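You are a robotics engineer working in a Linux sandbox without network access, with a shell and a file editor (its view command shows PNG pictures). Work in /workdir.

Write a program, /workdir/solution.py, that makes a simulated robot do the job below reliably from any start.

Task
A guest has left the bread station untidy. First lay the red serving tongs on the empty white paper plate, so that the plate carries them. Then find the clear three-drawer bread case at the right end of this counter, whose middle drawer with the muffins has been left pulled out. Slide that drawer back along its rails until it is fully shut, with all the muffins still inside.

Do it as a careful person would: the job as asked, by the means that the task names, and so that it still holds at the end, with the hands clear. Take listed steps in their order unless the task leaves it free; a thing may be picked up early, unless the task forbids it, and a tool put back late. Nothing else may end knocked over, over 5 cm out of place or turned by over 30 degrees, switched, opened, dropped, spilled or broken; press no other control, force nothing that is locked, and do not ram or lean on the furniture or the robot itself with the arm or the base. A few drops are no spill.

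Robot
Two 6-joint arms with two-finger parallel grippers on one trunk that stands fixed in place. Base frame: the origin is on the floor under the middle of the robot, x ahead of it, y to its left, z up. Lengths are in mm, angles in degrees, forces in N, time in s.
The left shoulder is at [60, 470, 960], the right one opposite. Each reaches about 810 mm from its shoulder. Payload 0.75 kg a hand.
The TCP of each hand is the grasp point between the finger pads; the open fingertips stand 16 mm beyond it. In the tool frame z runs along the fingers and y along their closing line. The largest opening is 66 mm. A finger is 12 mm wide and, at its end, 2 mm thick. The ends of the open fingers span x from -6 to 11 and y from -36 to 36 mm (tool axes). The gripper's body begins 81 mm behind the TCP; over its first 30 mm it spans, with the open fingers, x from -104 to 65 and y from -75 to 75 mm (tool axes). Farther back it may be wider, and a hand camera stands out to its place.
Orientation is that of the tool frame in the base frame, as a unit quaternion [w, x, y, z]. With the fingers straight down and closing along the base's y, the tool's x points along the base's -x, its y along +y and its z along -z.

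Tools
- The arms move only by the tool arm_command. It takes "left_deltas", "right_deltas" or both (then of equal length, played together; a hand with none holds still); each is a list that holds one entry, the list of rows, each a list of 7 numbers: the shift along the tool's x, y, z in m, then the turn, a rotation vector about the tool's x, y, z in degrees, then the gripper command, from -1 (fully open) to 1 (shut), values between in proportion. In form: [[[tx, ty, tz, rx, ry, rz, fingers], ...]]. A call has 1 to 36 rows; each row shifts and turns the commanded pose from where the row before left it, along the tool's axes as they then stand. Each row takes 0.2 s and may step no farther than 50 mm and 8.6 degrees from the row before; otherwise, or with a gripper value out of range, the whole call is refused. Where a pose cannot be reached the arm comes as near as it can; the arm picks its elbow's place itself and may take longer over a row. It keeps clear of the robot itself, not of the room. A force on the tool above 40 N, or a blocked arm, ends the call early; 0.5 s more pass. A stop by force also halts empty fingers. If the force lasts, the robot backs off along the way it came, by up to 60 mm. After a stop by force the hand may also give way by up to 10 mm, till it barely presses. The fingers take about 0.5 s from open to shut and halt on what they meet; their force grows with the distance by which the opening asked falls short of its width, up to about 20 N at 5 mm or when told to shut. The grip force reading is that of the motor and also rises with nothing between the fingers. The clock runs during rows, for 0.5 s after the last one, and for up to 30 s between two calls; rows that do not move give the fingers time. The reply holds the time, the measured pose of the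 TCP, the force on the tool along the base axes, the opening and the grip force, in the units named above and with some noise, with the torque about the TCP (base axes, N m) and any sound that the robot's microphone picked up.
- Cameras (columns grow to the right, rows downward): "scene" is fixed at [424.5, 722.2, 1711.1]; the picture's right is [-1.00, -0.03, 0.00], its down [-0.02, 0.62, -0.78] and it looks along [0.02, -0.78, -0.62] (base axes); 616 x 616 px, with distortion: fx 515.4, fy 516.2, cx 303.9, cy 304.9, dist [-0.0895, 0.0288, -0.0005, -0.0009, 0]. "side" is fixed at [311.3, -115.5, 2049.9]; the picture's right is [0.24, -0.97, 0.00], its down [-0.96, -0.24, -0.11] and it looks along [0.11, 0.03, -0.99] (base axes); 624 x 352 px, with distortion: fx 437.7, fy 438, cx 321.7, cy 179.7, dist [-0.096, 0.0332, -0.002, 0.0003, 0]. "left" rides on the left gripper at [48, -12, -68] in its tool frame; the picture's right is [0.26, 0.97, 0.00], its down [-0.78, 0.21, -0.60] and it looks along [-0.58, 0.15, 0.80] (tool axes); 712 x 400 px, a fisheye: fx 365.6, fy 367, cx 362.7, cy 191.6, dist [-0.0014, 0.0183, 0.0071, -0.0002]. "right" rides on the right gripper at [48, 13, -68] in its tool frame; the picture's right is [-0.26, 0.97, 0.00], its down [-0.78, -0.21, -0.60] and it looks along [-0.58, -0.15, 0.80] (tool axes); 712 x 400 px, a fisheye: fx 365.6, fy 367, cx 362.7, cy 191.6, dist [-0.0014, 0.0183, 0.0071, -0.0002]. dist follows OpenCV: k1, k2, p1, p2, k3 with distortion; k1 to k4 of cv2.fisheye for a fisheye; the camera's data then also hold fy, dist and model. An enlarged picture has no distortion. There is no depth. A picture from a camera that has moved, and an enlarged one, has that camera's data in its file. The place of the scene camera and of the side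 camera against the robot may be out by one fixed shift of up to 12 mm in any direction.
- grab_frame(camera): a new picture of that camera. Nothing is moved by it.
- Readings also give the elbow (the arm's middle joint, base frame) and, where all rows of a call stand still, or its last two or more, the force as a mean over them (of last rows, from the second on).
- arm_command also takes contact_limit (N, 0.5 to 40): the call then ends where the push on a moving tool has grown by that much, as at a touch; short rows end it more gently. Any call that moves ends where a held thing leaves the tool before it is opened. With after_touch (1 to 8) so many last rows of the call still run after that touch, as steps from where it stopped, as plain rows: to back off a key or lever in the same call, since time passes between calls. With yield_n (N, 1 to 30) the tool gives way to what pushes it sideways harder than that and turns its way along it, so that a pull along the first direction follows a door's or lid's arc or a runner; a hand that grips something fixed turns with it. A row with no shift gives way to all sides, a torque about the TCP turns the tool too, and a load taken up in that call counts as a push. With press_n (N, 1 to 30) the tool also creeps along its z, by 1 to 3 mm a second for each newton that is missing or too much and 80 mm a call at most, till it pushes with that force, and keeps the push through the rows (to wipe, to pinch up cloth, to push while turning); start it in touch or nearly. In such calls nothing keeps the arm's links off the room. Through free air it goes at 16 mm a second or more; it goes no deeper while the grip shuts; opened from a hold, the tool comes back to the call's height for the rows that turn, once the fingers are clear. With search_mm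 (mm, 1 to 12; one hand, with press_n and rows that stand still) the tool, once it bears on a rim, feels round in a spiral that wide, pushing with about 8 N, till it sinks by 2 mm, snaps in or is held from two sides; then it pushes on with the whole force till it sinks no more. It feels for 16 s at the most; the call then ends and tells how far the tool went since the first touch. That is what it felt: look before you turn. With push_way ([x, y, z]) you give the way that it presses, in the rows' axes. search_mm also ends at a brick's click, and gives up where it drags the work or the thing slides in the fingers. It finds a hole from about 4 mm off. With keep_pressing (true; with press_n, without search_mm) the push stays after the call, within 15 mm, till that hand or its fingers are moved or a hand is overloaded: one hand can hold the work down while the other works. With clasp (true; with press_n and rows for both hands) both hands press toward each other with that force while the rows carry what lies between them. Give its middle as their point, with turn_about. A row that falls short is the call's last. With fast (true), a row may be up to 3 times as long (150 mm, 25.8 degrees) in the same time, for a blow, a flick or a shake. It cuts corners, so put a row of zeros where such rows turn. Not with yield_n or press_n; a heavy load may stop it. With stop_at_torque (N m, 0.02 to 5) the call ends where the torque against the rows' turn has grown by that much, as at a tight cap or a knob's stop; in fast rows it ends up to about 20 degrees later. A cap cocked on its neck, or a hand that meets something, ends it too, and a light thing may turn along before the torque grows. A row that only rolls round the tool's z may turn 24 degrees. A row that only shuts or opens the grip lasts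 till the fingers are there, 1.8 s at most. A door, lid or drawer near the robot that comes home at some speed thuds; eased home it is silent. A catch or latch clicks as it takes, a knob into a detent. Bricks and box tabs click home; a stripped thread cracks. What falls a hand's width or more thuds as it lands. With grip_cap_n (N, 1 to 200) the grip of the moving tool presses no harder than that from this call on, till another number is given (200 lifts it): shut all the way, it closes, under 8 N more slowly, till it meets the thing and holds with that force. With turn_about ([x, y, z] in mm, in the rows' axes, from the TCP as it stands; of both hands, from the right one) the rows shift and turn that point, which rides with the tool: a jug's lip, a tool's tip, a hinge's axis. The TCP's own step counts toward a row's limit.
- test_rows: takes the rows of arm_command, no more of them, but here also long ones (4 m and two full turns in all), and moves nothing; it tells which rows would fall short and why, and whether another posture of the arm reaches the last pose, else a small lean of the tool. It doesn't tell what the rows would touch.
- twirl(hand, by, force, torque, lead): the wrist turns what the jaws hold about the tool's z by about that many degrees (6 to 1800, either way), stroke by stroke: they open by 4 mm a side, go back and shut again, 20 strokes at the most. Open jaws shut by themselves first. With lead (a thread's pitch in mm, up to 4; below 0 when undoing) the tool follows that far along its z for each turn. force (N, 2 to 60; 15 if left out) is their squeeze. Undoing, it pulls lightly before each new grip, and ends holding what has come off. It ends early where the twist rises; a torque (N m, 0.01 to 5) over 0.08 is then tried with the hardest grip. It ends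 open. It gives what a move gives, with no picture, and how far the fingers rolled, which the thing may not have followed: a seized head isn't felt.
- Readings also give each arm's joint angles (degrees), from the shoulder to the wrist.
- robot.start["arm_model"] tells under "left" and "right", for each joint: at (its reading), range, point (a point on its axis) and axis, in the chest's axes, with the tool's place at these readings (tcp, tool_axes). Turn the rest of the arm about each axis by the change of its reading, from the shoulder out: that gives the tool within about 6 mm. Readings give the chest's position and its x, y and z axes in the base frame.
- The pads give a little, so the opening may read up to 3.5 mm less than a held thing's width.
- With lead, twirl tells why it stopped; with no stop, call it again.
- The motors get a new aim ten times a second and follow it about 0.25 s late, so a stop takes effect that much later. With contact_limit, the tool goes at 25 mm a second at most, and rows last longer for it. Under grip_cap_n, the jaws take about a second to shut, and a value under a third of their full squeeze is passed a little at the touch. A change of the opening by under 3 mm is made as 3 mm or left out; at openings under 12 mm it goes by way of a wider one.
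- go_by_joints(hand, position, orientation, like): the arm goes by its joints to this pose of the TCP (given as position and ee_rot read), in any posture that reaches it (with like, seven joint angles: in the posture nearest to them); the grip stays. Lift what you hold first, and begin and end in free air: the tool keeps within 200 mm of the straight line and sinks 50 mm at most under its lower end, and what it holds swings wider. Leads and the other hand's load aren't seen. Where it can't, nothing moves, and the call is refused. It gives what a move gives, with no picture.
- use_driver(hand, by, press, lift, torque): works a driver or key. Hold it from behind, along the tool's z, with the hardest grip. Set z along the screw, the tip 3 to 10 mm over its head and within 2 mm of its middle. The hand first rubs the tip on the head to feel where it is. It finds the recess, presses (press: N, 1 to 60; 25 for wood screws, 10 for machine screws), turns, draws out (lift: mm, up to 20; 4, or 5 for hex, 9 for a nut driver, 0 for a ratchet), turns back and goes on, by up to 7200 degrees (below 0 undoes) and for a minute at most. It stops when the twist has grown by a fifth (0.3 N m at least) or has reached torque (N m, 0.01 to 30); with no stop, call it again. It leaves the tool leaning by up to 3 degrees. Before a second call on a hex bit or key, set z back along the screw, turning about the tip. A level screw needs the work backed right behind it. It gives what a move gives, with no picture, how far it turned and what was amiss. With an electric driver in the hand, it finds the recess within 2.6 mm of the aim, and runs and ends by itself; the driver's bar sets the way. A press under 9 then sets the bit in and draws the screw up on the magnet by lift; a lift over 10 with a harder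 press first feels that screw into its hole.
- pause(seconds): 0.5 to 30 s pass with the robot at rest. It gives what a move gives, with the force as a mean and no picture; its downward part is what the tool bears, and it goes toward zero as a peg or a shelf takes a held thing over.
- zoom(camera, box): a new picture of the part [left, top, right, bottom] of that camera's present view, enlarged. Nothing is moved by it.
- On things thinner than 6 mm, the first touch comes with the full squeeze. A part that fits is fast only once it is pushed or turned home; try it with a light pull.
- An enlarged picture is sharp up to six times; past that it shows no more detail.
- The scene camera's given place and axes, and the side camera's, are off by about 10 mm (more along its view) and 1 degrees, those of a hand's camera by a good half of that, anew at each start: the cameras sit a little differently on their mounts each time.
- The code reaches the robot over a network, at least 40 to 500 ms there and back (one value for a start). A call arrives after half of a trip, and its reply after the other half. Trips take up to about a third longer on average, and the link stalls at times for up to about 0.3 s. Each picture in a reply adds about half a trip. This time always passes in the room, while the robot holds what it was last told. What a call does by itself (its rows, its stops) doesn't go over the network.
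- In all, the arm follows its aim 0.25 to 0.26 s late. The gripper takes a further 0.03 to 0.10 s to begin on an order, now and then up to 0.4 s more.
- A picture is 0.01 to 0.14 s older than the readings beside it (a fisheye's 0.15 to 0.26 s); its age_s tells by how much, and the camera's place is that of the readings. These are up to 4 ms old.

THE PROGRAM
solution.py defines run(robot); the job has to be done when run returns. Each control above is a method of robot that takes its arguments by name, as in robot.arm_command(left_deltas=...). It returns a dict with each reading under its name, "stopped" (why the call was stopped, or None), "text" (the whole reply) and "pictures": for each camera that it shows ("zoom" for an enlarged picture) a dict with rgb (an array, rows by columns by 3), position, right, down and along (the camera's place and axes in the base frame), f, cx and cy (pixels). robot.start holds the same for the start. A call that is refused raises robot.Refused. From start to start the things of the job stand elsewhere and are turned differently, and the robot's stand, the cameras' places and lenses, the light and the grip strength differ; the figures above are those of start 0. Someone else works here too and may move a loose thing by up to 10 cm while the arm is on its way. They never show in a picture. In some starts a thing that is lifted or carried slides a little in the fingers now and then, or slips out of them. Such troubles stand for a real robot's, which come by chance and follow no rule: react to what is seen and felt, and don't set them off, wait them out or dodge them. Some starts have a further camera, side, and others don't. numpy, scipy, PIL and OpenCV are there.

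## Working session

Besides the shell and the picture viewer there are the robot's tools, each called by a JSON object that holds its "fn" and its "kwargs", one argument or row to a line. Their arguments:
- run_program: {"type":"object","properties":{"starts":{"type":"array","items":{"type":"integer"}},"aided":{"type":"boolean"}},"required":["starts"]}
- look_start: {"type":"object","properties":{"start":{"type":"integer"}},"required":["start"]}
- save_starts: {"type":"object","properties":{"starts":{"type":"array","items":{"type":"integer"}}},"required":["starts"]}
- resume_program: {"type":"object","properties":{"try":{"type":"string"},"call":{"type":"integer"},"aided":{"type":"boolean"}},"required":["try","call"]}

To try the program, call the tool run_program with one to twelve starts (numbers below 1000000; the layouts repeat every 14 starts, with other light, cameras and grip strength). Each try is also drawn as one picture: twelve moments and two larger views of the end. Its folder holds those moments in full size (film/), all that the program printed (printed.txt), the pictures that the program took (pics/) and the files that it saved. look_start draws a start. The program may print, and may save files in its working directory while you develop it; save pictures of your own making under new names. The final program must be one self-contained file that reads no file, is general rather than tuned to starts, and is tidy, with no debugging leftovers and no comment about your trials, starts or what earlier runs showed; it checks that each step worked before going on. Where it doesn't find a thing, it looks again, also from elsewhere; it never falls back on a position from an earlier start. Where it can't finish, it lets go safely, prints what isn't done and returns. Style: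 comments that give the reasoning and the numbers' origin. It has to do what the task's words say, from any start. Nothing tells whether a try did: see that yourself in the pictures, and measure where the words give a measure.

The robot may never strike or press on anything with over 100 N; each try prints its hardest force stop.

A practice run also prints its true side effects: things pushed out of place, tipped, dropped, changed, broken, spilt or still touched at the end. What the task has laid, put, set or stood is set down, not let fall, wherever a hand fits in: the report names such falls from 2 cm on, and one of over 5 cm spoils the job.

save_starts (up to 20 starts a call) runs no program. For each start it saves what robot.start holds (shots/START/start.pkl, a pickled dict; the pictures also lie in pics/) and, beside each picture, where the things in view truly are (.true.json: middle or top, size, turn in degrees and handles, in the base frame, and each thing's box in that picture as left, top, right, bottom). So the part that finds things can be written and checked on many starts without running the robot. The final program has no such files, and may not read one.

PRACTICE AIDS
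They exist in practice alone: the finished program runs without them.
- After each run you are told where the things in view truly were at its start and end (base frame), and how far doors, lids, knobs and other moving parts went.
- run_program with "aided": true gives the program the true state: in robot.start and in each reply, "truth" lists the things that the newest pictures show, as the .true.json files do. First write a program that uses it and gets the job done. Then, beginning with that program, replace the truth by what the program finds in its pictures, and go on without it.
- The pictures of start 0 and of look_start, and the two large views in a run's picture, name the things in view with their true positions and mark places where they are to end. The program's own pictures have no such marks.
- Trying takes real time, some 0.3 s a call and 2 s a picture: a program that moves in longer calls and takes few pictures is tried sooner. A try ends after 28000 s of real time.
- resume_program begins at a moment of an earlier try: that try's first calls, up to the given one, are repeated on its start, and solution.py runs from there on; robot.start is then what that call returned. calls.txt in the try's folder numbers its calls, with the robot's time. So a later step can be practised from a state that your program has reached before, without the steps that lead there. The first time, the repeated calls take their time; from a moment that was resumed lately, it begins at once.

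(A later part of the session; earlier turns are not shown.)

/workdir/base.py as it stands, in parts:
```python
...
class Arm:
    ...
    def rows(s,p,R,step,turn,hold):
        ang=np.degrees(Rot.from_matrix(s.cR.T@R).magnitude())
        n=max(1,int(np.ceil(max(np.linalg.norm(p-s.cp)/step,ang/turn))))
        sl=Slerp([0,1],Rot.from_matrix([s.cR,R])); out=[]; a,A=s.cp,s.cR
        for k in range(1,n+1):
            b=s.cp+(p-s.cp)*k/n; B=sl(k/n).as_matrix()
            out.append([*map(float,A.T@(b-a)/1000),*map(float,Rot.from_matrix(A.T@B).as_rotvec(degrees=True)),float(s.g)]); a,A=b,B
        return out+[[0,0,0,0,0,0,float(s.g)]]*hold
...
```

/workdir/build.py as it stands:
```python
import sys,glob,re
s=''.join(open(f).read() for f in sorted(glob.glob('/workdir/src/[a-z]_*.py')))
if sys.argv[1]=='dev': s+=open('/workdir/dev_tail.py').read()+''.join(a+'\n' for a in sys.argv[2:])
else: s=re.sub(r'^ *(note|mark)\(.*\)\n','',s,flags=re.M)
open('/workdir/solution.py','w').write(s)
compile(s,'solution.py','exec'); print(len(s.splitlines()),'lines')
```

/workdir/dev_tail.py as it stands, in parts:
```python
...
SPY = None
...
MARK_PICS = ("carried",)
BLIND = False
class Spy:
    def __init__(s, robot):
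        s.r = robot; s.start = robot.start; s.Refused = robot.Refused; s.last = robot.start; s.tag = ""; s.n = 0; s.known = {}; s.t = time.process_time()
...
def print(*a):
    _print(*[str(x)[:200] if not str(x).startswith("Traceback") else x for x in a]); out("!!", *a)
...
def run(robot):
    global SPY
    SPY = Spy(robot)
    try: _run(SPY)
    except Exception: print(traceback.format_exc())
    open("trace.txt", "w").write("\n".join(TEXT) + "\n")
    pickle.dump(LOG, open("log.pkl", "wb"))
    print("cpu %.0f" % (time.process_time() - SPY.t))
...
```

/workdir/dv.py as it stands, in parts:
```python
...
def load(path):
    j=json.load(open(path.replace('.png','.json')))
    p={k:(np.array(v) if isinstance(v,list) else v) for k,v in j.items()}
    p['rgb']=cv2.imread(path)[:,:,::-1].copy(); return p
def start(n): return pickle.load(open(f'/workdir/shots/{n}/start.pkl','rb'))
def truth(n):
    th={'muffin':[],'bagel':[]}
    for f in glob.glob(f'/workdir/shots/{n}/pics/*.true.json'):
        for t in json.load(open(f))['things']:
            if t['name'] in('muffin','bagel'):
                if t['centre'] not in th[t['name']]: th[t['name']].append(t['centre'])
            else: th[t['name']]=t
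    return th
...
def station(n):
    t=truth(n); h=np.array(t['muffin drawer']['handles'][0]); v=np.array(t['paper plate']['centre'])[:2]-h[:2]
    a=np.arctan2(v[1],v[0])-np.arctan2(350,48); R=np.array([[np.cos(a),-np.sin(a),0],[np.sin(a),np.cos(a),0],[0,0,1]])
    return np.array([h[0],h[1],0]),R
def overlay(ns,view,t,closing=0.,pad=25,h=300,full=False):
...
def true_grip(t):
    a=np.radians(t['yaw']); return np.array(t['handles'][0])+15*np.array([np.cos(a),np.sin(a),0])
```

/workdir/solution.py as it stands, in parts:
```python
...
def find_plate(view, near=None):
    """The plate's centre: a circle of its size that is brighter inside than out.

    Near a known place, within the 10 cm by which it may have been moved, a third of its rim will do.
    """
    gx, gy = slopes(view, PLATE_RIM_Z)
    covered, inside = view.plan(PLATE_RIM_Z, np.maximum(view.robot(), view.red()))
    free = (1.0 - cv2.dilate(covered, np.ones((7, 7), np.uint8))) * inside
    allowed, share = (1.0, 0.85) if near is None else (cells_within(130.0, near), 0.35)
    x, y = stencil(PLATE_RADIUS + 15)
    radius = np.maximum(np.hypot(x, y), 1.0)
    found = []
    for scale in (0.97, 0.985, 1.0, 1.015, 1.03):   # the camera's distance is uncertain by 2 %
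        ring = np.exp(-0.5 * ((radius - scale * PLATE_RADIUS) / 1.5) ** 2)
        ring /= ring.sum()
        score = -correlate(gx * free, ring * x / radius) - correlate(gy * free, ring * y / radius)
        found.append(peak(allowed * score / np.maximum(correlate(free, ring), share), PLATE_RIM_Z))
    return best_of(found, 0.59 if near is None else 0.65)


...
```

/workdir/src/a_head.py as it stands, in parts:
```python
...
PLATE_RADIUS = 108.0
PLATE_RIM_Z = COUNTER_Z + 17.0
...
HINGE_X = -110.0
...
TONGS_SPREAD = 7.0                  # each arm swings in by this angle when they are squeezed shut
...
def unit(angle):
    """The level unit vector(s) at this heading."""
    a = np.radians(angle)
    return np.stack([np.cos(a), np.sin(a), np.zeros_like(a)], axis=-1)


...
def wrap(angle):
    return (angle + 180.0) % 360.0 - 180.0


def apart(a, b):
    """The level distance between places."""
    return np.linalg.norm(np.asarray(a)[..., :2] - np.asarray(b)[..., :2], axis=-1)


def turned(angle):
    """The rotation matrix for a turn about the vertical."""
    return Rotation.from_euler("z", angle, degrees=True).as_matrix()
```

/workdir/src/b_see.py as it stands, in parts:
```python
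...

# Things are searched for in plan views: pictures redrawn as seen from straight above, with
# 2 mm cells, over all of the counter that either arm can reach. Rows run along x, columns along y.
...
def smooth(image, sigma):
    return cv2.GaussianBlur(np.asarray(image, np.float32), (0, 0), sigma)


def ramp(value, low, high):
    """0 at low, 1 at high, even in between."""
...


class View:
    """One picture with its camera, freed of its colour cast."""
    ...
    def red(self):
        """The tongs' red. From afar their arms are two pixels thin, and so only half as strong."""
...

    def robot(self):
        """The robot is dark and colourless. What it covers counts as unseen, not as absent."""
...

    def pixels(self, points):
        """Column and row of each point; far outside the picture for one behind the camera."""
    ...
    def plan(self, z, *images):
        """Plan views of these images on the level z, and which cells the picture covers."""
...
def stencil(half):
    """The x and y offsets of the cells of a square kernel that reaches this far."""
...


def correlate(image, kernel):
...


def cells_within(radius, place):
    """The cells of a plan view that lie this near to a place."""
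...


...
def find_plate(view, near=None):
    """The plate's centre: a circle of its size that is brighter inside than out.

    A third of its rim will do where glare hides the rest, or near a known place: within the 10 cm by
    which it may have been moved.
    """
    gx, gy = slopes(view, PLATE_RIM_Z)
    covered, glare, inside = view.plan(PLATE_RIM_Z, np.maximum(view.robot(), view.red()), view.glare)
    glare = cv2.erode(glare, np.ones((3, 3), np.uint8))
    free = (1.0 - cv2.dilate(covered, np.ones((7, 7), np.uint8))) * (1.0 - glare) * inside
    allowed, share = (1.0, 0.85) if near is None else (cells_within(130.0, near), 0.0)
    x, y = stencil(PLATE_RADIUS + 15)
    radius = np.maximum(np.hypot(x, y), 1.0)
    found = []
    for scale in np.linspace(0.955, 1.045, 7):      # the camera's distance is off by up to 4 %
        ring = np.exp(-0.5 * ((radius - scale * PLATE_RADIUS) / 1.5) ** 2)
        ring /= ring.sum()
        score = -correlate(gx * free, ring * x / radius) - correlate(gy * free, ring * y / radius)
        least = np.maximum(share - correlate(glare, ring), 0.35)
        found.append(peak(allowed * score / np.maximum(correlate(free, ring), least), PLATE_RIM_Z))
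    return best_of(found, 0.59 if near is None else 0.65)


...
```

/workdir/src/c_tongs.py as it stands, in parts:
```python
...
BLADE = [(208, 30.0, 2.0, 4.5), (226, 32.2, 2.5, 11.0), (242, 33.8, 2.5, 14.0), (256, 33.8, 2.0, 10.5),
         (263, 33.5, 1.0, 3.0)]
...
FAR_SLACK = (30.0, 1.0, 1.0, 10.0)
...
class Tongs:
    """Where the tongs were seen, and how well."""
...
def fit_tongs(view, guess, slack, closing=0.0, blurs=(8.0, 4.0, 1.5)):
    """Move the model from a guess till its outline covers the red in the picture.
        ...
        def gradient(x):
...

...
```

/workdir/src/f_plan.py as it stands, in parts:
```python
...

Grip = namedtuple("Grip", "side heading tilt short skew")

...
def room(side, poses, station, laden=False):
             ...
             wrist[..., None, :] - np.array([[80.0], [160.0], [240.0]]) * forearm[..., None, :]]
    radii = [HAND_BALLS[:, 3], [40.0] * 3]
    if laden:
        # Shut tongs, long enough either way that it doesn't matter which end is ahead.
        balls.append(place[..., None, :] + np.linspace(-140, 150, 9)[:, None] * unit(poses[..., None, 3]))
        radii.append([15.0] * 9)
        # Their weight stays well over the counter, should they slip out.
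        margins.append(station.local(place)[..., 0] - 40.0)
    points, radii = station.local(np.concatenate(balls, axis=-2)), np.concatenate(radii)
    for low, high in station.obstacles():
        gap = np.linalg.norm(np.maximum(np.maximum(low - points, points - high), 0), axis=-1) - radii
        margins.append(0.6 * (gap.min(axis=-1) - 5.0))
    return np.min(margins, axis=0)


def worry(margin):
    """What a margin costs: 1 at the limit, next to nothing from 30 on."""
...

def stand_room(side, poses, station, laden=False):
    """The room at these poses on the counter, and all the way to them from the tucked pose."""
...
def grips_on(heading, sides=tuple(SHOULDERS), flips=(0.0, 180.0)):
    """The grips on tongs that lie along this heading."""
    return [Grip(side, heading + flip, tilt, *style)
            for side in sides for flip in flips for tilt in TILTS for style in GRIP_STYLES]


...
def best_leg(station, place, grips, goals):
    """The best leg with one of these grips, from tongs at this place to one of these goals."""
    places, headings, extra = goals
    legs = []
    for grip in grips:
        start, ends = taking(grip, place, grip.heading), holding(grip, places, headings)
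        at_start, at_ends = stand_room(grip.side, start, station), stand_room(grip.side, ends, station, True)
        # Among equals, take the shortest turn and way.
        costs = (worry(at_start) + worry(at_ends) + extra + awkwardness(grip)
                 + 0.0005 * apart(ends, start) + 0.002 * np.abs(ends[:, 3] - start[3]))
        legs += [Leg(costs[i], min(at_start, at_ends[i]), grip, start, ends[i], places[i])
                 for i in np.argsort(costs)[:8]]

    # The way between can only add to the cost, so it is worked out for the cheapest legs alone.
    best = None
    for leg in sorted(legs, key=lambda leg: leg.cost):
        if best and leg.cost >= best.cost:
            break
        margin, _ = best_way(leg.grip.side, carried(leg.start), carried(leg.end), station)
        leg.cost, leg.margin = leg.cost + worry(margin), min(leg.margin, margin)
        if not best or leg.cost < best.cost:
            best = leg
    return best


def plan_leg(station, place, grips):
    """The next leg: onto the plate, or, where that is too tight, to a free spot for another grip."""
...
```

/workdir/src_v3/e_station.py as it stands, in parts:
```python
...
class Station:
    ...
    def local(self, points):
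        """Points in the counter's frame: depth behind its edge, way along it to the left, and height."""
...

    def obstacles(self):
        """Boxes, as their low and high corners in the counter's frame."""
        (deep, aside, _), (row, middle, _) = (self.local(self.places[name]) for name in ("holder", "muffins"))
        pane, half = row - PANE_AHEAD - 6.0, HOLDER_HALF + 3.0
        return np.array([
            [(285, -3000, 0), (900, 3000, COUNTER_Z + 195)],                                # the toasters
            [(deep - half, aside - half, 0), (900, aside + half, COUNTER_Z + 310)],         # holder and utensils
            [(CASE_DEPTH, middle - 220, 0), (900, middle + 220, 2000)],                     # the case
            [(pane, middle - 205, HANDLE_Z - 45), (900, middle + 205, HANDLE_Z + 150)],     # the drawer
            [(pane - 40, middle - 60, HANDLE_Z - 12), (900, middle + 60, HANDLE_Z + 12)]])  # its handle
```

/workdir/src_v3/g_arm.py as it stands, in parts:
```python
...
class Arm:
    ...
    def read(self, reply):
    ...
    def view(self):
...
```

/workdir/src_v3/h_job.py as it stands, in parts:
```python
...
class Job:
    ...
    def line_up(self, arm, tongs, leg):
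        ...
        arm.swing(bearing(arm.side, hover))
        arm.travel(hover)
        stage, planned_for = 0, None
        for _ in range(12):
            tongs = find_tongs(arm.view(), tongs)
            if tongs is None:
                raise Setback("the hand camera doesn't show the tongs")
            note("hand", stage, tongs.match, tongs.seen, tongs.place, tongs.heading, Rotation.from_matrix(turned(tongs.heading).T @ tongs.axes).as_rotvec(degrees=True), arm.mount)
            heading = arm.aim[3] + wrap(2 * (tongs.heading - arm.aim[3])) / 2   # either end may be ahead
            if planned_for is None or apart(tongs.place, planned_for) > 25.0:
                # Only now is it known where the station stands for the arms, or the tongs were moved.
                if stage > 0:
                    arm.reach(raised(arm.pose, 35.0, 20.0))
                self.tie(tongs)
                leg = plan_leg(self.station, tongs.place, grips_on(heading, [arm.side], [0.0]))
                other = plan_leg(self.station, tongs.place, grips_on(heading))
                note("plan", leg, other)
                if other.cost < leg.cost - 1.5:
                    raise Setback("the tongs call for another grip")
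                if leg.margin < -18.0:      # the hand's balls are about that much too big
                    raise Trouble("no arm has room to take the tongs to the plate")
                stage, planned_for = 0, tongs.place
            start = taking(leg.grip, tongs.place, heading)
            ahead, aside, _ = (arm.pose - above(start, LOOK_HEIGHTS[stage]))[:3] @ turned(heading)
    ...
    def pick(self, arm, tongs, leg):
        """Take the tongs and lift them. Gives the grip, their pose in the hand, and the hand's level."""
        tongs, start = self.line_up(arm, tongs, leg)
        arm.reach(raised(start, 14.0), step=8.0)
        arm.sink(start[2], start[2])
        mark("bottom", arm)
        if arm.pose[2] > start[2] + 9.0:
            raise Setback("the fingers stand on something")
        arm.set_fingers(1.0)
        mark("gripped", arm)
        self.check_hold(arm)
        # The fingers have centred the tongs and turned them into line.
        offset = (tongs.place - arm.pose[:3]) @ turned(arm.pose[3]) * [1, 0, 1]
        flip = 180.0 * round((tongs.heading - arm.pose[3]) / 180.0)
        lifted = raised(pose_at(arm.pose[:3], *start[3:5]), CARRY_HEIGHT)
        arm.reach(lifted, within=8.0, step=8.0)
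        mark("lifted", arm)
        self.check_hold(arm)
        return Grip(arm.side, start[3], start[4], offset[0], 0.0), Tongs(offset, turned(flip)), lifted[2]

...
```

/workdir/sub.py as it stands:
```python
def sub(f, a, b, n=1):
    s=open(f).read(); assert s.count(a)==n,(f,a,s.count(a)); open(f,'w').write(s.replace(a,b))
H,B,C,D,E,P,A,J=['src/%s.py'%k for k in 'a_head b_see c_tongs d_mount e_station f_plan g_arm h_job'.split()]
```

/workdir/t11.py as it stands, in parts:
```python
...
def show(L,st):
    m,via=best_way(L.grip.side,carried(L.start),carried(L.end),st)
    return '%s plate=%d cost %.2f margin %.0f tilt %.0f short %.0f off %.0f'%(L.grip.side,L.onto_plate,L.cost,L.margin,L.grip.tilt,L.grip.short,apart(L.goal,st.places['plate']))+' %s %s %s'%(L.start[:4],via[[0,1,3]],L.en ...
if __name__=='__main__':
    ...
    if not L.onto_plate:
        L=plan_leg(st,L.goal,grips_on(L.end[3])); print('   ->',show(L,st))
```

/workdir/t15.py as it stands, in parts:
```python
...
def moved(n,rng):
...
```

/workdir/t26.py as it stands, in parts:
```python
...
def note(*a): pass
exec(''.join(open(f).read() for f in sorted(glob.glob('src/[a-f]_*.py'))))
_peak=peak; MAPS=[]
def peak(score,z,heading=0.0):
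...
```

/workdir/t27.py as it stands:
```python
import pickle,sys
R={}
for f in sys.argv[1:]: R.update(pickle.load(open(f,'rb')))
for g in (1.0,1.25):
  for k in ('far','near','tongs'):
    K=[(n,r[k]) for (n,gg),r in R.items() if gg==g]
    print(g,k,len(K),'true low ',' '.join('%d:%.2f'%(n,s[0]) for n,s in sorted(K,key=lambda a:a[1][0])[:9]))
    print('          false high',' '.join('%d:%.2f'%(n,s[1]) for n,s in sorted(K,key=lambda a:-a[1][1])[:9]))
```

```bash
cd /workdir && python3 - <<'EOF'
from sub import *
sub(B,'''    A third of its rim will do where glare hides the rest, or near a known place: within the 10 cm by
    which it may have been moved.
''','''    Half of its rim will do where glare hides the rest. Near a known place, within the 10 cm by which
    it may have been moved, a third will.
''')
sub(B,'''    allowed, share = (1.0, 0.85) if near is None else (cells_within(130.0, near), 0.0)
''','''    allowed = 1.0 if near is None else cells_within(130.0, near)
''')
sub(B,'''        least = np.maximum(share - correlate(glare, ring), 0.35)
        found.append(peak(allowed * score / np.maximum(correlate(free, ring), least), PLATE_RIM_Z))
''','''        share = np.maximum(0.85 - correlate(glare, ring), 0.5) if near is None else 0.35
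        found.append(peak(allowed * score / np.maximum(correlate(free, ring), share), PLATE_RIM_Z))
''')

# open tongs keep clear of things at the goal
sub(E,'''    def obstacles(self):''','''    def gap(self, points):
        """The distance from each point to the nearest obstacle."""
        points = self.local(points)
        return np.min([np.linalg.norm(np.maximum(np.maximum(low - points, points - high), 0), axis=-1)
                       for low, high in self.obstacles()], axis=0)

    def obstacles(self):''')
sub(P,'''    points, radii = station.local(np.concatenate(balls, axis=-2)), np.concatenate(radii)
    for low, high in station.obstacles():
        gap = np.linalg.norm(np.maximum(np.maximum(low - points, points - high), 0), axis=-1) - radii
        margins.append(0.6 * (gap.min(axis=-1) - 5.0))
    return np.min(margins, axis=0)
''','''    gaps = station.gap(np.concatenate(balls, axis=-2)) - np.concatenate(radii)
    return np.min(margins + [0.6 * (gaps.min(axis=-1) - 5.0)], axis=0)


def blade_room(places, headings, station):
    """The margin of the blades, once the tongs lie open at these places: they are to lean on nothing."""
    tips = [places + (BLADE[-1][0] + HINGE_X) * unit(headings) + BLADE[-1][1] * unit(headings + side)
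            for side in (90.0, -90.0)]
    return station.gap(np.array(tips)).min(axis=0) - 15.0       # they come to lie that far off the plan
''')
sub(P,'''Grip = namedtuple("Grip", "side heading tilt short skew")''','''# heading is the hand's; flip is 0 with the blades ahead of it and 180 with the hinge.
Grip = namedtuple("Grip", "side heading flip tilt short skew")''')
sub(P,'Grip(side, heading + flip, tilt, *style)','Grip(side, heading + flip, flip, tilt, *style)')
sub(P,'''        at_start, at_ends = stand_room(grip.side, start, station), stand_room(grip.side, ends, station, True)
''','''        at_start, at_ends = stand_room(grip.side, start, station), stand_room(grip.side, ends, station, True)
        at_rest = blade_room(places, headings + grip.flip, station)
''')
sub(P,'''        costs = (worry(at_start) + worry(at_ends) + extra''','''        costs = (worry(at_start) + worry(at_ends) + worry(at_rest) + extra''')
sub(J,'''            heading = arm.aim[3] + wrap(2 * (tongs.heading - arm.aim[3])) / 2   # either end may be ahead
''','''            flip = 180.0 * round((arm.aim[3] - tongs.heading) / 180.0)      # either end may be ahead
            heading = tongs.heading + flip
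''')
sub(J,'grips_on(heading, [arm.side], [0.0]))','grips_on(tongs.heading, [arm.side], [flip]))')
sub(J,'other = plan_leg(self.station, tongs.place, grips_on(heading))','other = plan_leg(self.station, tongs.place, grips_on(tongs.heading))')
sub(J,'Grip(arm.side, start[3], start[4], offset[0], 0.0)','Grip(arm.side, start[3], flip, start[4], offset[0], 0.0)')
s=open('t11.py').read()
s=s.replace("+' g %.0f w %.0f e %.0f'%(","+' blade %.0f g %.0f w %.0f e %.0f'%(15+blade_room(L.goal,L.end[3]+L.grip.flip,st),").replace("grips_on(L.end[3])","grips_on(L.end[3]+L.grip.flip)")
open('t11.py','w').write(s)
EOF
grep -n "Grip(" src/*.py t1[157].py; python3 t11.py; (python3 t26.py r5.pkl $(seq 0 3 99) 20 49 53 59 2>o1.txt & python3 t26.py r6.pkl $(seq 102 3 199) 188 193 158 196 175 1001 2>o2.txt; wait); cat o1.txt o2.txt; python3 t27.py r5.pkl r6.pkl
```

```text
src/f_plan.py:212:    return [Grip(side, heading + flip, flip, tilt, *style)
src/h_job.py:166:        return Grip(arm.side, start[3], flip, start[4], offset[0], 0.0), Tongs(offset, turned(flip)), lifted[2]
0 left plate=1 cost 1.18 margin 6 tilt 37 short 0 off 0 [533. 264. 885.  15.] [483. 172. -70.] [516.  -1. 899. -70.] blade 197 g 65 w 6 e 20 1.3s
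1 left plate=1 cost 1.31 margin 6 tilt 26 short 17 off 0 [495. 198. 885.  24.] [454. 138. -70.] [492.  34. 899. -70.] blade 47 g 59 w 6 e 27 1.4s
2 left plate=1 cost 1.46 margin 10 tilt 37 short 17 off 0 [592. 201. 885.  -6.] [530. 138. -60.] [556.  18. 899. -60.] blade 214 g 63 w 10 e 11 1.2s
3 left plate=1 cost 1.08 margin 17 tilt 32 short 0 off 10 [430. 279. 882. -36.] [439. 169. -70.] [457. -37. 899. -70.] blade 35 g 17 w 25 e 22 1.2s
4 left plate=1 cost 0.62 margin 26 tilt 37 short 0 off 0 [ 497.  286.  885. -108.] [ 497.  286. -108.] [481. -13. 899. -80.] blade 58 g 26 w 29 e 27 1.2s
5 left plate=1 cost 1.59 margin 11 tilt 37 short 17 off 0 [ 501.  241.  885. -116.] [ 501.  241. -116.] [513. -25. 899. -60.] blade 209 g 11 w 16 e 14 1.3s
6 left plate=1 cost 1.36 margin 10 tilt 37 short 0 off 0 [501. 301. 885.  40.] [425. 292.  40.] [ 490.   22.  899. -100.] blade 132 g 54 w 10 e 10 1.6s
7 right plate=1 cost 2.88 margin 6 tilt 37 short 17 off 0 [513.  11. 885.  12.] [513.  11.  12.] [ 476. -206.  899.   20.] blade 197 g 6 w 10 e 12 1.3s
8 left plate=1 cost 0.92 margin 10 tilt 32 short 0 off 0 [524. 194. 885. -27.] [453. 117. -60.] [488. -25. 899. -60.] blade 213 g 45 w 10 e 14 1.3s
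9 left plate=1 cost 0.44 margin 23 tilt 26 short 0 off 0 [471. 307. 885. -38.] [475. 209. -80.] [482.  29. 899. -80.] blade 64 g 55 w 26 e 23 1.2s
10 left plate=1 cost 1.45 margin 13 tilt 37 short 17 off 10 [514. 193. 885. -48.] [503. 109. -70.] [482. -47. 899. -70.] blade 214 g 36 w 16 e 13 1.2s
11 left plate=1 cost 0.41 margin 25 tilt 20 short 0 off 0 [ 452.  261.  885. -123.] [ 459.  183. -104.] [473.  38. 899. -70.] blade 185 g 33 w 26 e 25 1.2s
12 left plate=1 cost 0.90 margin 10 tilt 32 short 0 off 0 [497. 244. 885. -26.] [500. 161. -70.] [506.   7. 899. -70.] blade 57 g 30 w 10 e 18 1.2s
13 left plate=1 cost 1.32 margin 22 tilt 37 short 17 off 10 [483. 288. 885. -98.] [483. 288. -98.] [520.   7. 899. -70.] blade 35 g 48 w 25 e 22 1.2s
1.0 far 77 true low  45:0.41 59:0.52 49:0.53 1001:0.55 20:0.58 53:0.59 193:0.63 158:0.64 196:0.66
          false high 53:0.55 171:0.54 150:0.54 165:0.53 33:0.52 20:0.50 81:0.50 188:0.50 1001:0.50
1.0 near 77 true low  20:0.58 49:0.69 1001:0.78 196:0.81 93:0.82 177:0.86 48:0.86 138:0.88 51:0.88
          false high 81:0.55 188:0.51 196:0.48 150:0.47 165:0.46 20:0.45 198:0.45 195:0.44 57:0.44
1.0 tongs 77 true low  123:0.95 192:0.95 66:0.96 39:0.96 156:0.96 49:0.96 51:0.96 75:0.96 114:0.96
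          false high 193:0.70 174:0.70 192:0.69 117:0.69 129:0.69 42:0.68 183:0.68 144:0.68 24:0.67
1.25 far 67 true low  45:0.34 30:0.51 111:0.52 87:0.58 120:0.65 132:0.65 36:0.67 60:0.68 102:0.71
          false high 27:0.72 15:0.67 87:0.66 102:0.64 138:0.62 120:0.61 30:0.61 198:0.61 111:0.60
1.25 near 67 true low  30:0.75 111:0.76 45:0.79 60:0.80 93:0.82 87:0.83 138:0.84 177:0.86 153:0.86
          false high 198:0.62 54:0.60 15:0.59 48:0.57 138:0.57 27:0.53 180:0.53 126:0.53 153:0.52
1.25 tongs 67 true low  123:0.95 192:0.95 66:0.96 156:0.96 39:0.96 150:0.96 75:0.96 90:0.96 51:0.96
          false high 192:0.71 18:0.69 42:0.69 129:0.68 117:0.68 75:0.68 69:0.68 150:0.68 144:0.67
```

```bash
cd /workdir && cat > t28.py <<'EOF'
from dv import *
import sys
def note(*a): pass
exec(''.join(open(f).read() for f in sorted(glob.glob('src/[a-f]_*.py'))))
_peak=peak; MAPS=[]
def peak(score,z,heading=0.0):
    MAPS.append(score); return _peak(score,z,heading)
tiles=[]
for n,gain in ((1001,1),(150,1),(27,1.25),(15,1.25),(87,1.25),(30,1.25),(111,1.25),(138,1.25)):
    pic=dict(start(n)['pictures']['scene']); P=np.array(truth(n)['paper plate']['centre'],float)
    if gain>1: pic['rgb']=np.clip(np.minimum(pic['rgb']*gain,255)+np.random.default_rng(n).normal(0,1.5,pic['rgb'].shape),0,255).round().astype(np.uint8)
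    v=View(pic); MAPS.clear(); find_plate(v); m=np.max(MAPS,0); t=_peak(m*cells_within(70,P),PLATE_RIM_Z); f=_peak(m*~cells_within(30,t.place),PLATE_RIM_Z)
    im=pic['rgb'][...,::-1].copy(); im[v.glare]=(255,235,200)
    for c,col in((t,(0,200,0)),(f,(0,0,255))):
        for u in v.pixels(c.place+108*unit(np.arange(0,360,12.))): cv2.circle(im,tuple(int(a) for a in u),1,col,-1)
    k=450/max(im.shape[:2]); im=cv2.resize(im,None,fx=k,fy=k,interpolation=cv2.INTER_AREA); o=np.zeros((450,450,3),np.uint8); o[:im.shape[0],:im.shape[1]]=im
    cv2.putText(o,'%d %.2f %.2f'%(n,t.score,f.score),(5,20),0,.6,(0,255,255),2); tiles.append(o)
cv2.imwrite('pics/fp.png',np.vstack([np.hstack(tiles[:4]),np.hstack(tiles[4:])]))
EOF
python3 t28.py
```

```text
(no output)
```

View /workdir/pics/fp.png

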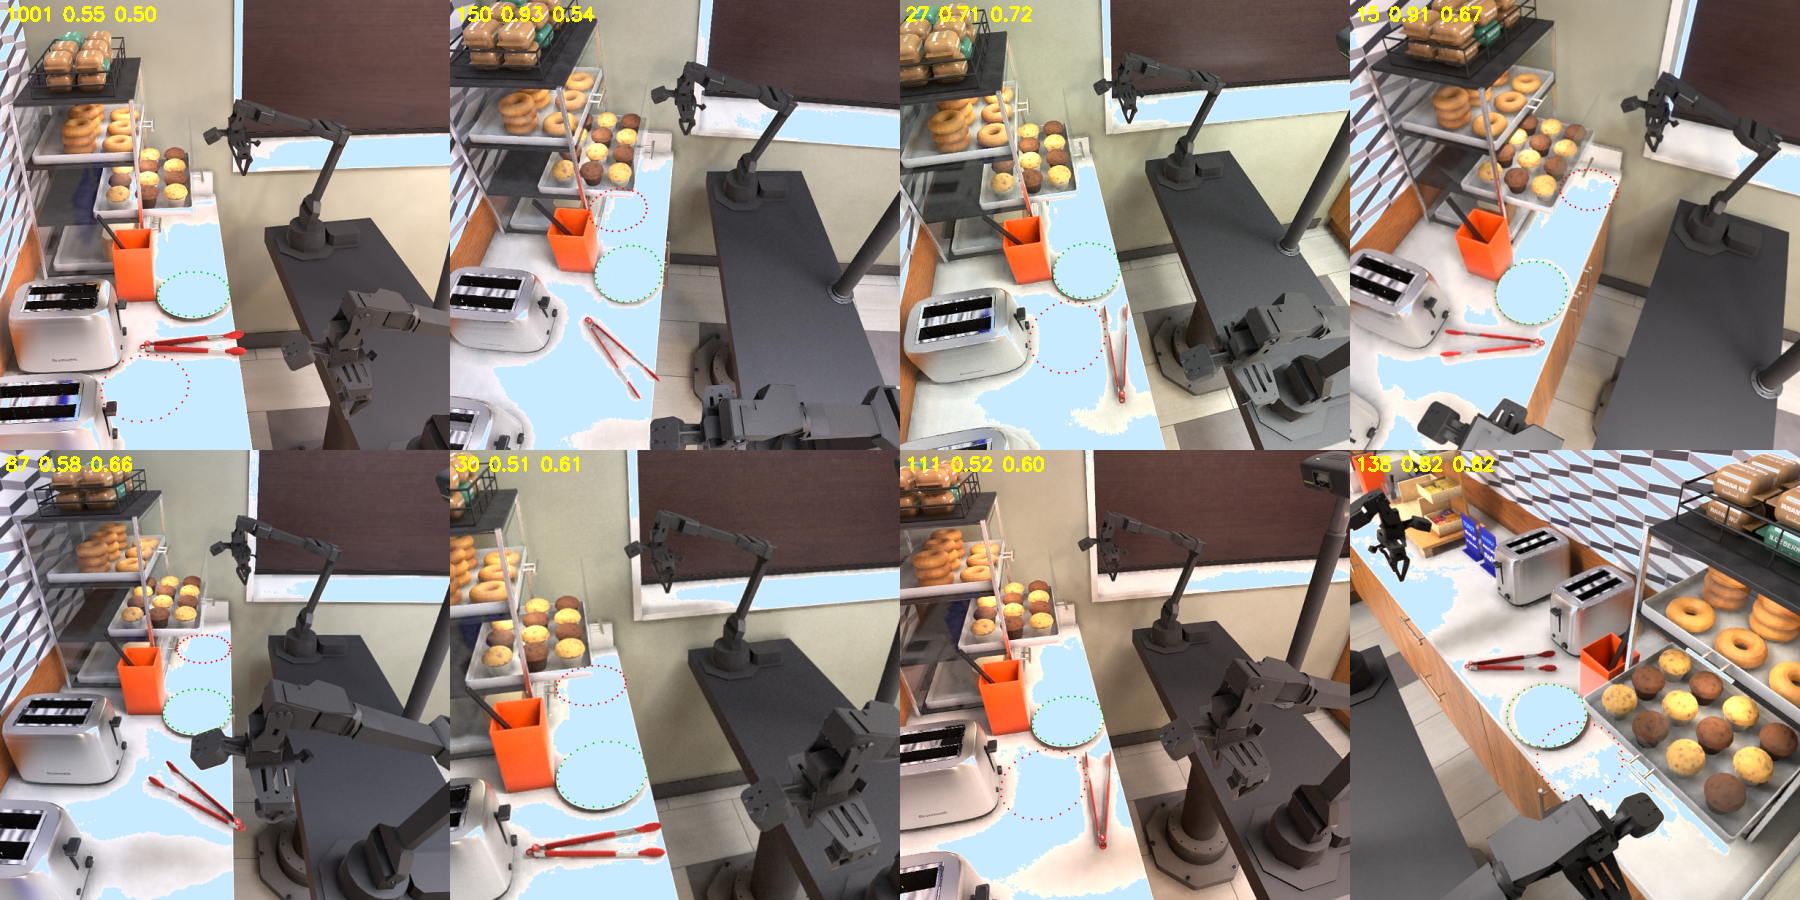

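```bash
cd /workdir && cat > t29.py <<'EOF'
from dv import *
import sys
cv2.setNumThreads(1)
def note(*a): pass
exec(''.join(open(f).read() for f in sorted(glob.glob('src/[a-f]_*.py'))))
def maps(view,wide,harm):
    light, inside = view.plan(PLATE_RIM_Z, view.light)
    L=np.log(light+0.1); level = smooth(L,0.9)-(smooth(L,wide) if wide else 0)
    gx, gy = np.gradient(level)
    sc = cv2.erode(inside.astype(np.uint8), np.ones((9, 9), np.uint8)) / np.sqrt(gx ** 2 + gy ** 2 + 0.012 ** 2)
    covered, glare, inside = view.plan(PLATE_RIM_Z, np.maximum(view.robot(), view.red()), view.glare)
    glare = cv2.erode(glare, np.ones((3, 3), np.uint8))
    free = (1.0 - cv2.dilate(covered, np.ones((7, 7), np.uint8))) * (1.0 - glare) * inside
    mag=np.float32(np.hypot(gx,gy)*sc*free); th=np.arctan2(-gy,-gx)
    x,y=stencil(PLATE_RADIUS+15); radius=np.hypot(x,y); ph=np.arctan2(y,x); far=[];near=[]
    for scale in np.linspace(0.955, 1.045, 7):
        ring=np.exp(-0.5*((radius-scale*PLATE_RADIUS)/1.5)**2); ring/=ring.sum()
        s=sum(correlate(mag*f(k*th),ring*f(k*ph)) for k in range(1,harm+1) for f in (np.cos,np.sin))/harm
        fr=correlate(free,ring)
        far.append(s/np.maximum(fr,np.maximum(0.85-correlate(glare,ring),0.35))); near.append(s/np.maximum(fr,.35))
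    return np.max(far,0),np.max(near,0)
res={}
for n in map(int,sys.argv[2:]):
    P=np.array(truth(n)['paper plate']['centre'],float)
    for gain in (1.0,1.25):
        pic=dict(start(n)['pictures']['scene'])
        if gain>1:
            if n>1000: continue
            pic['rgb']=np.clip(np.minimum(pic['rgb']*gain,255)+np.random.default_rng(n).normal(0,1.5,pic['rgb'].shape),0,255).round().astype(np.uint8)
        v=View(pic)
        for var in ((0,1),(4,1),(0,3),(4,3)):
            a,b=maps(v,*var); b=b*cells_within(130,P+[30,60,0]); r=[]
            for m in (a,b):
                t=peak(m*cells_within(70,P),0); r+=[t.score,(m*~cells_within(30,t.place)).max()]
            res[var,gain,n]=r
pickle.dump(res,open(sys.argv[1],'wb'))
EOF
(python3 t29.py r7.pkl 1001 150 27 15 87 30 111 138 102 120 198 132 36 60 53 171 165 33 81 2>o1.txt & python3 t29.py r8.pkl 188 148 166 196 175 112 133 137 93 177 48 51 54 70 41 7 101 88 2>o2.txt; wait); cat o1.txt o2.txt
python3 - <<'EOF'
import pickle
R={**pickle.load(open('/workdir/r7.pkl','rb')),**pickle.load(open('/workdir/r8.pkl','rb'))}
for var in ((0,1),(4,1),(0,3),(4,3)):
  for g in (1.0,1.25):
    K=[(k[2],r) for k,r in R.items() if k[:2]==(var,g)]
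    f=lambda i,s:' '.join('%d:%.2f'%(n,r[i]) for n,r in sorted(K,key=lambda a:s*a[1][i])[:4])
    print(var,g,'far true',f(0,1),'| false',f(1,-1),'|| near true',f(2,1),'| false',f(3,-1))
EOF
```

```text
(0, 1) 1.0 far true 53:0.59 196:0.66 148:0.67 70:0.67 | false 1001:0.71 150:0.67 188:0.61 53:0.55 || near true 1001:0.78 112:0.79 133:0.81 137:0.81 | false 81:0.55 188:0.51 196:0.48 70:0.47
(0, 1) 1.25 far true 53:0.40 111:0.62 196:0.64 148:0.66 | false 120:0.80 27:0.78 188:0.73 15:0.72 || near true 53:0.61 196:0.74 30:0.75 111:0.76 | false 196:0.69 198:0.62 54:0.60 15:0.59
(4, 1) 1.0 far true 111:0.42 1001:0.43 148:0.43 88:0.43 | false 150:0.46 1001:0.44 102:0.43 175:0.42 || near true 175:0.53 1001:0.55 133:0.59 88:0.61 | false 53:0.48 175:0.46 1001:0.46 150:0.36
(4, 1) 1.25 far true 53:0.34 88:0.41 148:0.43 60:0.44 | false 120:0.67 138:0.53 132:0.53 198:0.50 || near true 88:0.45 60:0.49 53:0.56 30:0.58 | false 30:0.56 111:0.51 51:0.48 138:0.48
(0, 3) 1.0 far true 53:0.57 196:0.60 70:0.61 137:0.63 | false 1001:0.60 188:0.52 150:0.51 171:0.42 || near true 112:0.74 196:0.75 1001:0.75 137:0.76 | false 188:0.43 150:0.39 198:0.38 175:0.35
(0, 3) 1.25 far true 53:0.35 196:0.58 111:0.60 70:0.61 | false 120:0.69 27:0.63 175:0.61 132:0.61 || near true 53:0.57 196:0.68 30:0.71 112:0.72 | false 198:0.59 196:0.50 15:0.49 7:0.48
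(4, 3) 1.0 far true 111:0.42 1001:0.43 60:0.45 148:0.45 | false 1001:0.45 175:0.45 150:0.39 102:0.38 || near true 1001:0.56 175:0.56 93:0.59 196:0.61 | false 175:0.48 1001:0.45 53:0.44 188:0.36
(4, 3) 1.25 far true 53:0.32 87:0.41 88:0.43 148:0.45 | false 120:0.60 132:0.52 175:0.48 30:0.47 || near true 88:0.50 87:0.51 60:0.53 53:0.53 | false 30:0.57 111:0.51 138:0.48 36:0.47
```

```bash
cd /workdir && python3 - <<'EOF'
from sub import *
sub(B,'''    Half of its rim will do where glare hides the rest. Near a known place, within the 10 cm by which
    it may have been moved, a third will.
''','''    The robot, the tongs and glare may hide its rim. Near a known place, within the 10 cm by which it
    may have been moved, a third of the rim will do; elsewhere shading on the counter would pass for that.
''')
sub(B,'''    allowed = 1.0 if near is None else cells_within(130.0, near)
''','''    allowed, share = (1.0, 0.85) if near is None else (cells_within(130.0, near), 0.35)
''')
sub(B,'''        share = np.maximum(0.85 - correlate(glare, ring), 0.5) if near is None else 0.35
''','')
s=open('dev_tail.py').read()
if 'NO_SIDE' not in s:
    s=s.replace("BLIND = False\n","BLIND = False\nNO_SIDE = False\n").replace("    SPY = Spy(robot)\n","    SPY = Spy(robot)\n    if NO_SIDE: SPY.start = dict(robot.start, pictures={k: v for k, v in robot.start['pictures'].items() if k != 'side'})\n")
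    open('dev_tail.py','w').write(s)
EOF
(python3 t26.py r5.pkl $(seq 0 3 99) 20 49 53 59 2>o1.txt & python3 t26.py r6.pkl $(seq 102 3 199) 188 193 158 196 175 148 1001 2>o2.txt; wait); cat o1.txt o2.txt; python3 t27.py r5.pkl r6.pkl; cat t15.py; cat t17.py
```

```text
1.0 far 78 true low  1001:0.32 45:0.41 59:0.52 49:0.53 20:0.58 53:0.59 175:0.62 193:0.63 188:0.64
          false high 53:0.55 171:0.54 165:0.53 33:0.52 20:0.50 81:0.50 54:0.48 196:0.48 158:0.48
1.0 near 78 true low  20:0.58 49:0.69 1001:0.78 196:0.81 93:0.82 177:0.86 48:0.86 138:0.88 51:0.88
          false high 81:0.55 188:0.51 196:0.48 150:0.47 165:0.46 20:0.45 198:0.45 195:0.44 57:0.44
1.0 tongs 78 true low  123:0.95 192:0.95 66:0.96 39:0.96 156:0.96 49:0.96 51:0.96 75:0.96 114:0.96
          false high 193:0.70 174:0.70 192:0.69 117:0.69 129:0.69 42:0.68 183:0.68 144:0.68 24:0.67
1.25 far 67 true low  30:0.31 111:0.31 45:0.33 87:0.34 132:0.39 120:0.39 27:0.43 183:0.45 36:0.47
          false high 171:0.54 33:0.53 165:0.52 15:0.52 153:0.51 48:0.49 135:0.48 39:0.48 156:0.47
1.25 near 67 true low  30:0.75 111:0.76 45:0.79 60:0.80 93:0.82 87:0.83 138:0.84 177:0.86 153:0.86
          false high 198:0.62 54:0.60 15:0.59 48:0.57 138:0.57 27:0.53 180:0.53 126:0.53 153:0.52
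1.25 tongs 67 true low  123:0.95 192:0.95 66:0.96 156:0.96 39:0.96 150:0.96 75:0.96 90:0.96 51:0.96
          false high 192:0.71 18:0.69 42:0.69 129:0.68 117:0.68 75:0.68 69:0.68 150:0.68 144:0.67
from t11 import *
def moved(n,rng):
    st,t=true_station(n)
    for _ in range(1000):
        p=t.place+rng.uniform(50,100)*unit(rng.uniform(0,360)); h=t.heading+rng.uniform(-35,35)
        ax=p+np.linspace(-125,150,12)[:,None]*unit(h); w=np.linspace(10,38,12)
        loc=st.local(ax)
        if (loc[:,0]-w).min()<-15: continue
        if (apart(ax,st.places['plate'])-w).min()<PLATE_RADIUS: continue
        if any((np.linalg.norm(np.maximum(np.maximum(lo-loc,loc-hi),0),axis=-1)-w).min()<0 for lo,hi in st.obstacles()): continue
        return st,Tongs(p,turned(h))
    return st,t
if __name__=='__main__':
  for n in map(int,sys.argv[2:]):
    rng=np.random.default_rng(n); st,t=true_station(n); out=[]
    for k in range(int(sys.argv[1])):
        st,m=moved(n,rng); L=plan_leg(st,m.place,grips_on(m.heading))
        reach=WRIST_REACH-np.linalg.norm(joints(L.grip.side,carried(L.start))[1]-SHOULDERS[L.grip.side])
        out.append('%s%d/%d'%('' if L.onto_plate else 'r',L.margin,reach))
    print(n,st.local(t.place)[:2],'%.0f'%wrap(t.heading-st.heading),' '.join(out),flush=True)
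from t11 import *
for n in map(int,sys.argv[2:]):
    rng=np.random.default_rng(n); st,t=true_station(n); out=[]
    L0=plan_leg(st,t.place,grips_on(t.heading)); p0=st.places['plate'].copy()
    ax=t.place+np.linspace(-125,150,12)[:,None]*unit(t.heading); w=np.linspace(10,38,12)
    k=0
    while k<int(sys.argv[1]):
        p=p0+rng.uniform(50,100)*unit(rng.uniform(0,360)); loc=st.local(p)
        if loc[0]<80 or (apart(ax,p)-w).min()<PLATE_RADIUS: continue
        if any(np.linalg.norm(np.maximum(np.maximum(lo-loc,loc-hi),0))<PLATE_RADIUS for lo,hi in st.obstacles()): continue
        k+=1; st.places['plate']=p
        g=L0.grip._replace(heading=L0.start[3],skew=0)
        L=plan_leg(st,L0.goal*[1,1,0]+[0,0,TONGS_Z],[g._replace(heading=L0.end[3])]); s='%s:%s%d'%((loc-st.local(p0))[:2].astype(int).tolist(),'' if L.onto_plate else 'r',L.margin)
        for j in range(2):
          if not L.onto_plate:
            L=plan_leg(st,L.goal,grips_on(L.end[3])); s+='>%s%s%d'%(L.grip.side[0].upper(),'' if L.onto_plate else 'r',L.margin)
        out.append(s)
    print(n,L0.grip.side,' '.join(out),flush=True)
```

```bash
cd /workdir && cat > t30.py <<'EOF'
# held-tongs fits in logged scene pictures: old against new red
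from dv import *
import sys,re
def note(*a): pass
exec(''.join(open(f).read() for f in sorted(glob.glob('src/[a-f]_*.py'))))
new=View.red
def old(s): return ramp(s.strength,0.12,0.36)*ramp(s.hue,0.19,0.12)*ramp(s.hue,-0.3,-0.15)
for d in sorted(glob.glob('runs/015_*')+glob.glob('runs/016_*')):
    L=[l for l in pickle.load(open(d+'/log.pkl','rb')) if l['cam']=='scene']; F=sorted(glob.glob(d+'/pics/*_scene.png'))[1:]
    assert len(L)==len(F); o=[]; shift=None
    for l,f in zip(L,F):
        T={t['name']:t for t in l['truth']}
        v=View(load(f))
        if shift is None: shift=(find_plate(v).place-T['paper plate']['centre'])*[1,1,0]
        if 'roll tongs' not in T or not any(8<l['last'][s+'_gripper_width']<20 for s in('left','right')): continue
        s=[s for s in('left','right') if l['last'][s+'_gripper_width']<20][0]; t=T['roll tongs']
        g=Tongs(true_grip(t)+shift+[6,-6,0],turned(t['yaw']+7)); r=[]
        for View.red in (old,new): r.append(fit_tongs(v,g,FAR_SLACK,TONGS_SPREAD))
        o.append('%.2f>%.2f(%.0f)'%(r[0].match,r[1].match,apart(r[0].place,r[1].place)))
    print(d[5:],' '.join(o),flush=True)
EOF
python3 t30.py
```

```text
015_start20 0.93>0.96(1) 0.18>0.82(23)
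015_start33 0.91>0.97(3) 0.95>0.97(1)
015_start45 0.89>0.91(0) 0.95>0.97(3)
015_start49 0.91>0.94(4) 0.90>0.94(3)
015_start60 0.93>0.95(4) 0.95>0.97(0)
015_start70 0.92>0.94(2) 0.94>0.96(1)
015_start77 0.95>0.97(2) 0.96>0.97(2)
015_start86 0.95>0.97(1) 0.92>0.95(1)
015_start89 0.94>0.97(1) 0.95>0.58(37)
015_start97 0.70>0.88(9) 0.72>0.73(3)
016_start27 0.92>0.95(2) 0.87>0.94(6) 0.94>0.96(2)
016_start28 0.96>0.97(0) 0.90>0.93(0) 0.90>0.93(0)
016_start30 0.94>0.96(0) 0.84>0.90(2) 0.86>0.90(2)
016_start31 0.92>0.93(1) 0.90>0.93(3) 0.85>0.96(7)
016_start35 0.94>0.96(1) 0.95>0.96(1) 0.94>0.95(0)
016_start47 0.92>0.94(1) 0.79>0.85(6) 0.86>0.94(4)
```

```bash
cd /workdir && python3 - <<'EOF'
s=open('t30.py').read()
s=s.replace("sorted(glob.glob('runs/015_*')+glob.glob('runs/016_*'))","['runs/015_start20','runs/015_start89','runs/015_start97']").replace("new=View.red","new=View.red; rows=[]")
s=s.replace("        o.append(","""        u,w=v.pixels(g.place).astype(int); sl=np.s_[w-70:w+70,u-80:u+80]; row=[]
        for View.red,fit in zip((old,new),r):
            row+=[overlay(globals(),v,fit,TONGS_SPREAD,h=3*v.size[1],full=True)[3*(w-70):3*(w+70),3*(u-80):3*(u+80)],np.repeat(v.red()[sl][...,None]*255,3,-1).astype(np.uint8)]
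        if o: rows.append(np.hstack([cv2.resize(i,(400,350)) for i in row]))
        o.append(""")
s+="cv2.imwrite('pics/held.png',np.vstack(rows))\n"
open('t31.py','w').write(s)
EOF
python3 t31.py
```

```text
015_start20 0.93>0.96(1) 0.18>0.82(23)
015_start89 0.94>0.97(1) 0.95>0.58(37)
015_start97 0.70>0.88(9) 0.72>0.73(3)
```

View /workdir/pics/held.png

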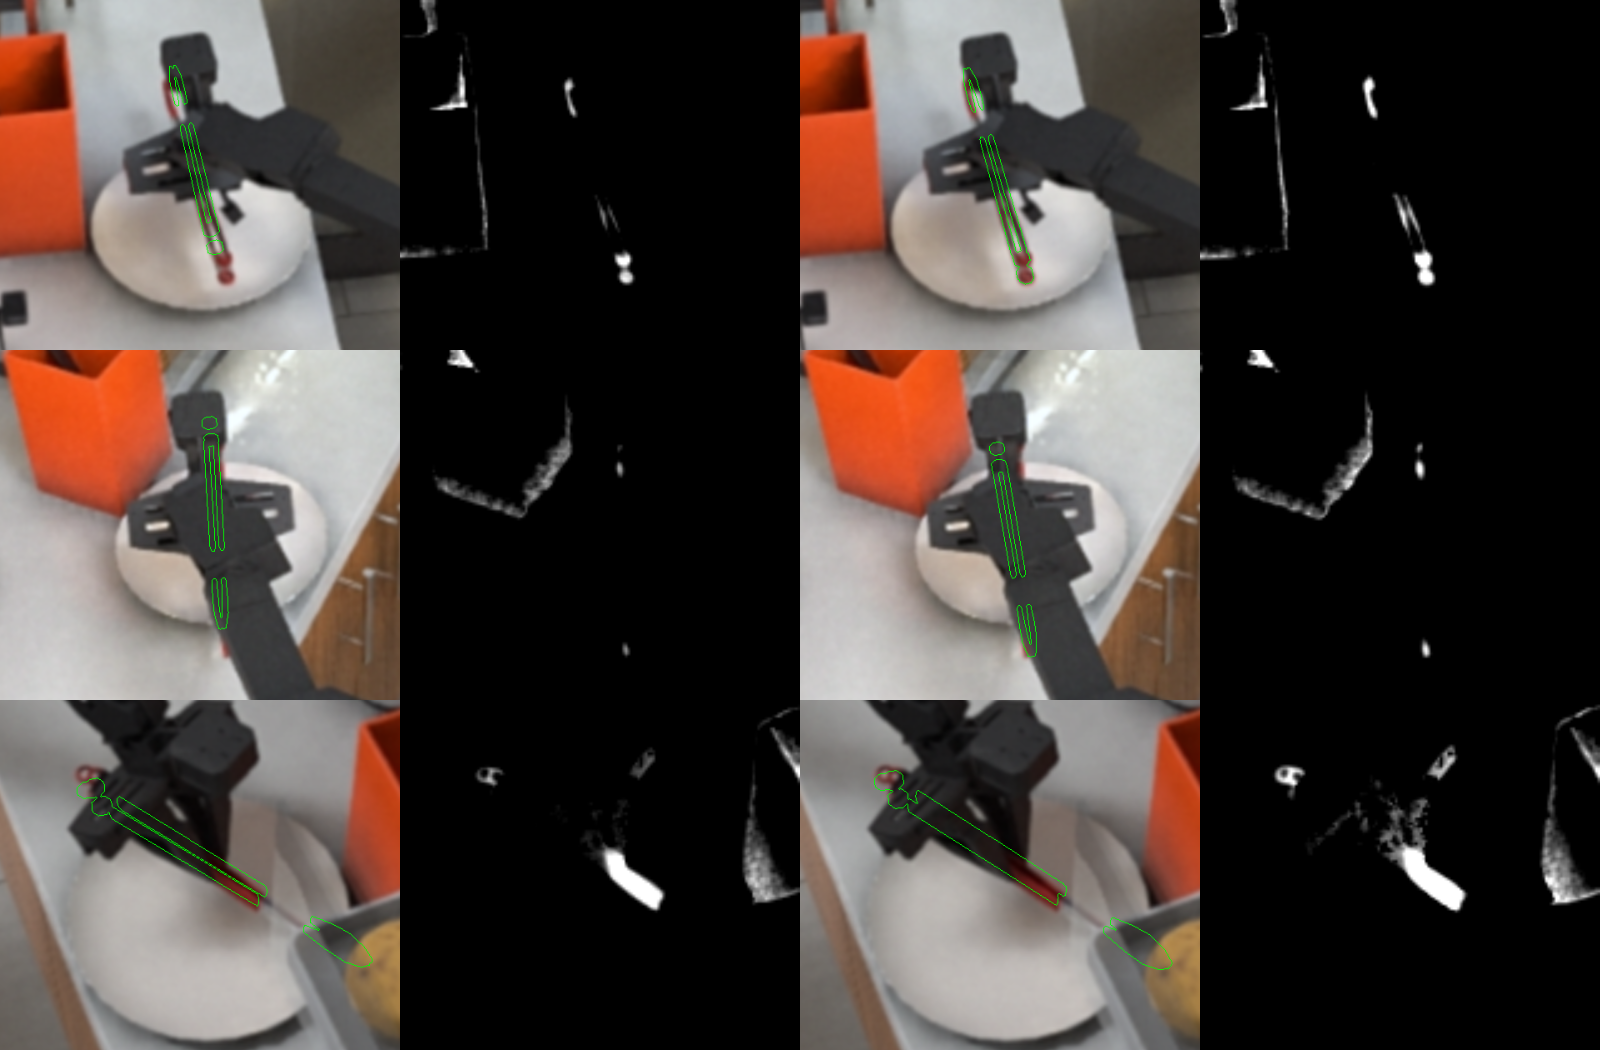

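```bash
cd /workdir && sed -i 's/grips_on(L.end\[3\]))/grips_on(L.end[3]+L.grip.flip))/' t17.py && (python3 t15.py 5 0 1 2 3 4 5 6 > o1.txt & python3 t15.py 5 7 8 9 10 11 12 13 > o2.txt; wait); cat o1.txt o2.txt; python3 build.py dev "NO_SIDE = True"; tail -3 solution.py
```

```text
0 [124. 265.] -164 4/50 r10/33 0/48 1/66 3/90
1 [135. 186.] 20 31/90 3/106 23/85 4/118 12/61
2 [153. 197.] 175 8/48 10/111 11/121 10/113 10/99
3 [ 81. 325.] -36 18/251 12/250 20/212 20/180 27/158
4 [115. 299.] -106 26/105 18/82 26/162 26/148 10/193
5 [ 95. 267.] 61 13/55 4/41 11/102 10/190 13/143
6 [152. 276.] 34 12/106 6/103 13/110 3/119 30/137
7 [132. 212.] 179 3/2 r10/9 r7/17 r10/43 r9/43
8 [146. 219.] 153 10/166 10/131 10/149 10/107 10/147
9 [ 99. 278.] -38 19/82 22/101 22/150 22/123 20/224
10 [121. 254.] 137 8/72 8/59 13/70 13/141 17/142
11 [104. 223.] 53 30/125 28/121 10/215 30/133 10/205
12 [132. 236.] -33 29/230 20/166 31/221 15/238 18/235
13 [ 64. 290.] -98 22/141 22/109 10/197 2/51 2/57
1314 lines
            arm.fingers = -1.0; arm.send([arm.aim] * 2); arm.fingers = 1.0; arm.send([arm.aim] * 3)
Arm.reach = _slipping
NO_SIDE = True
```

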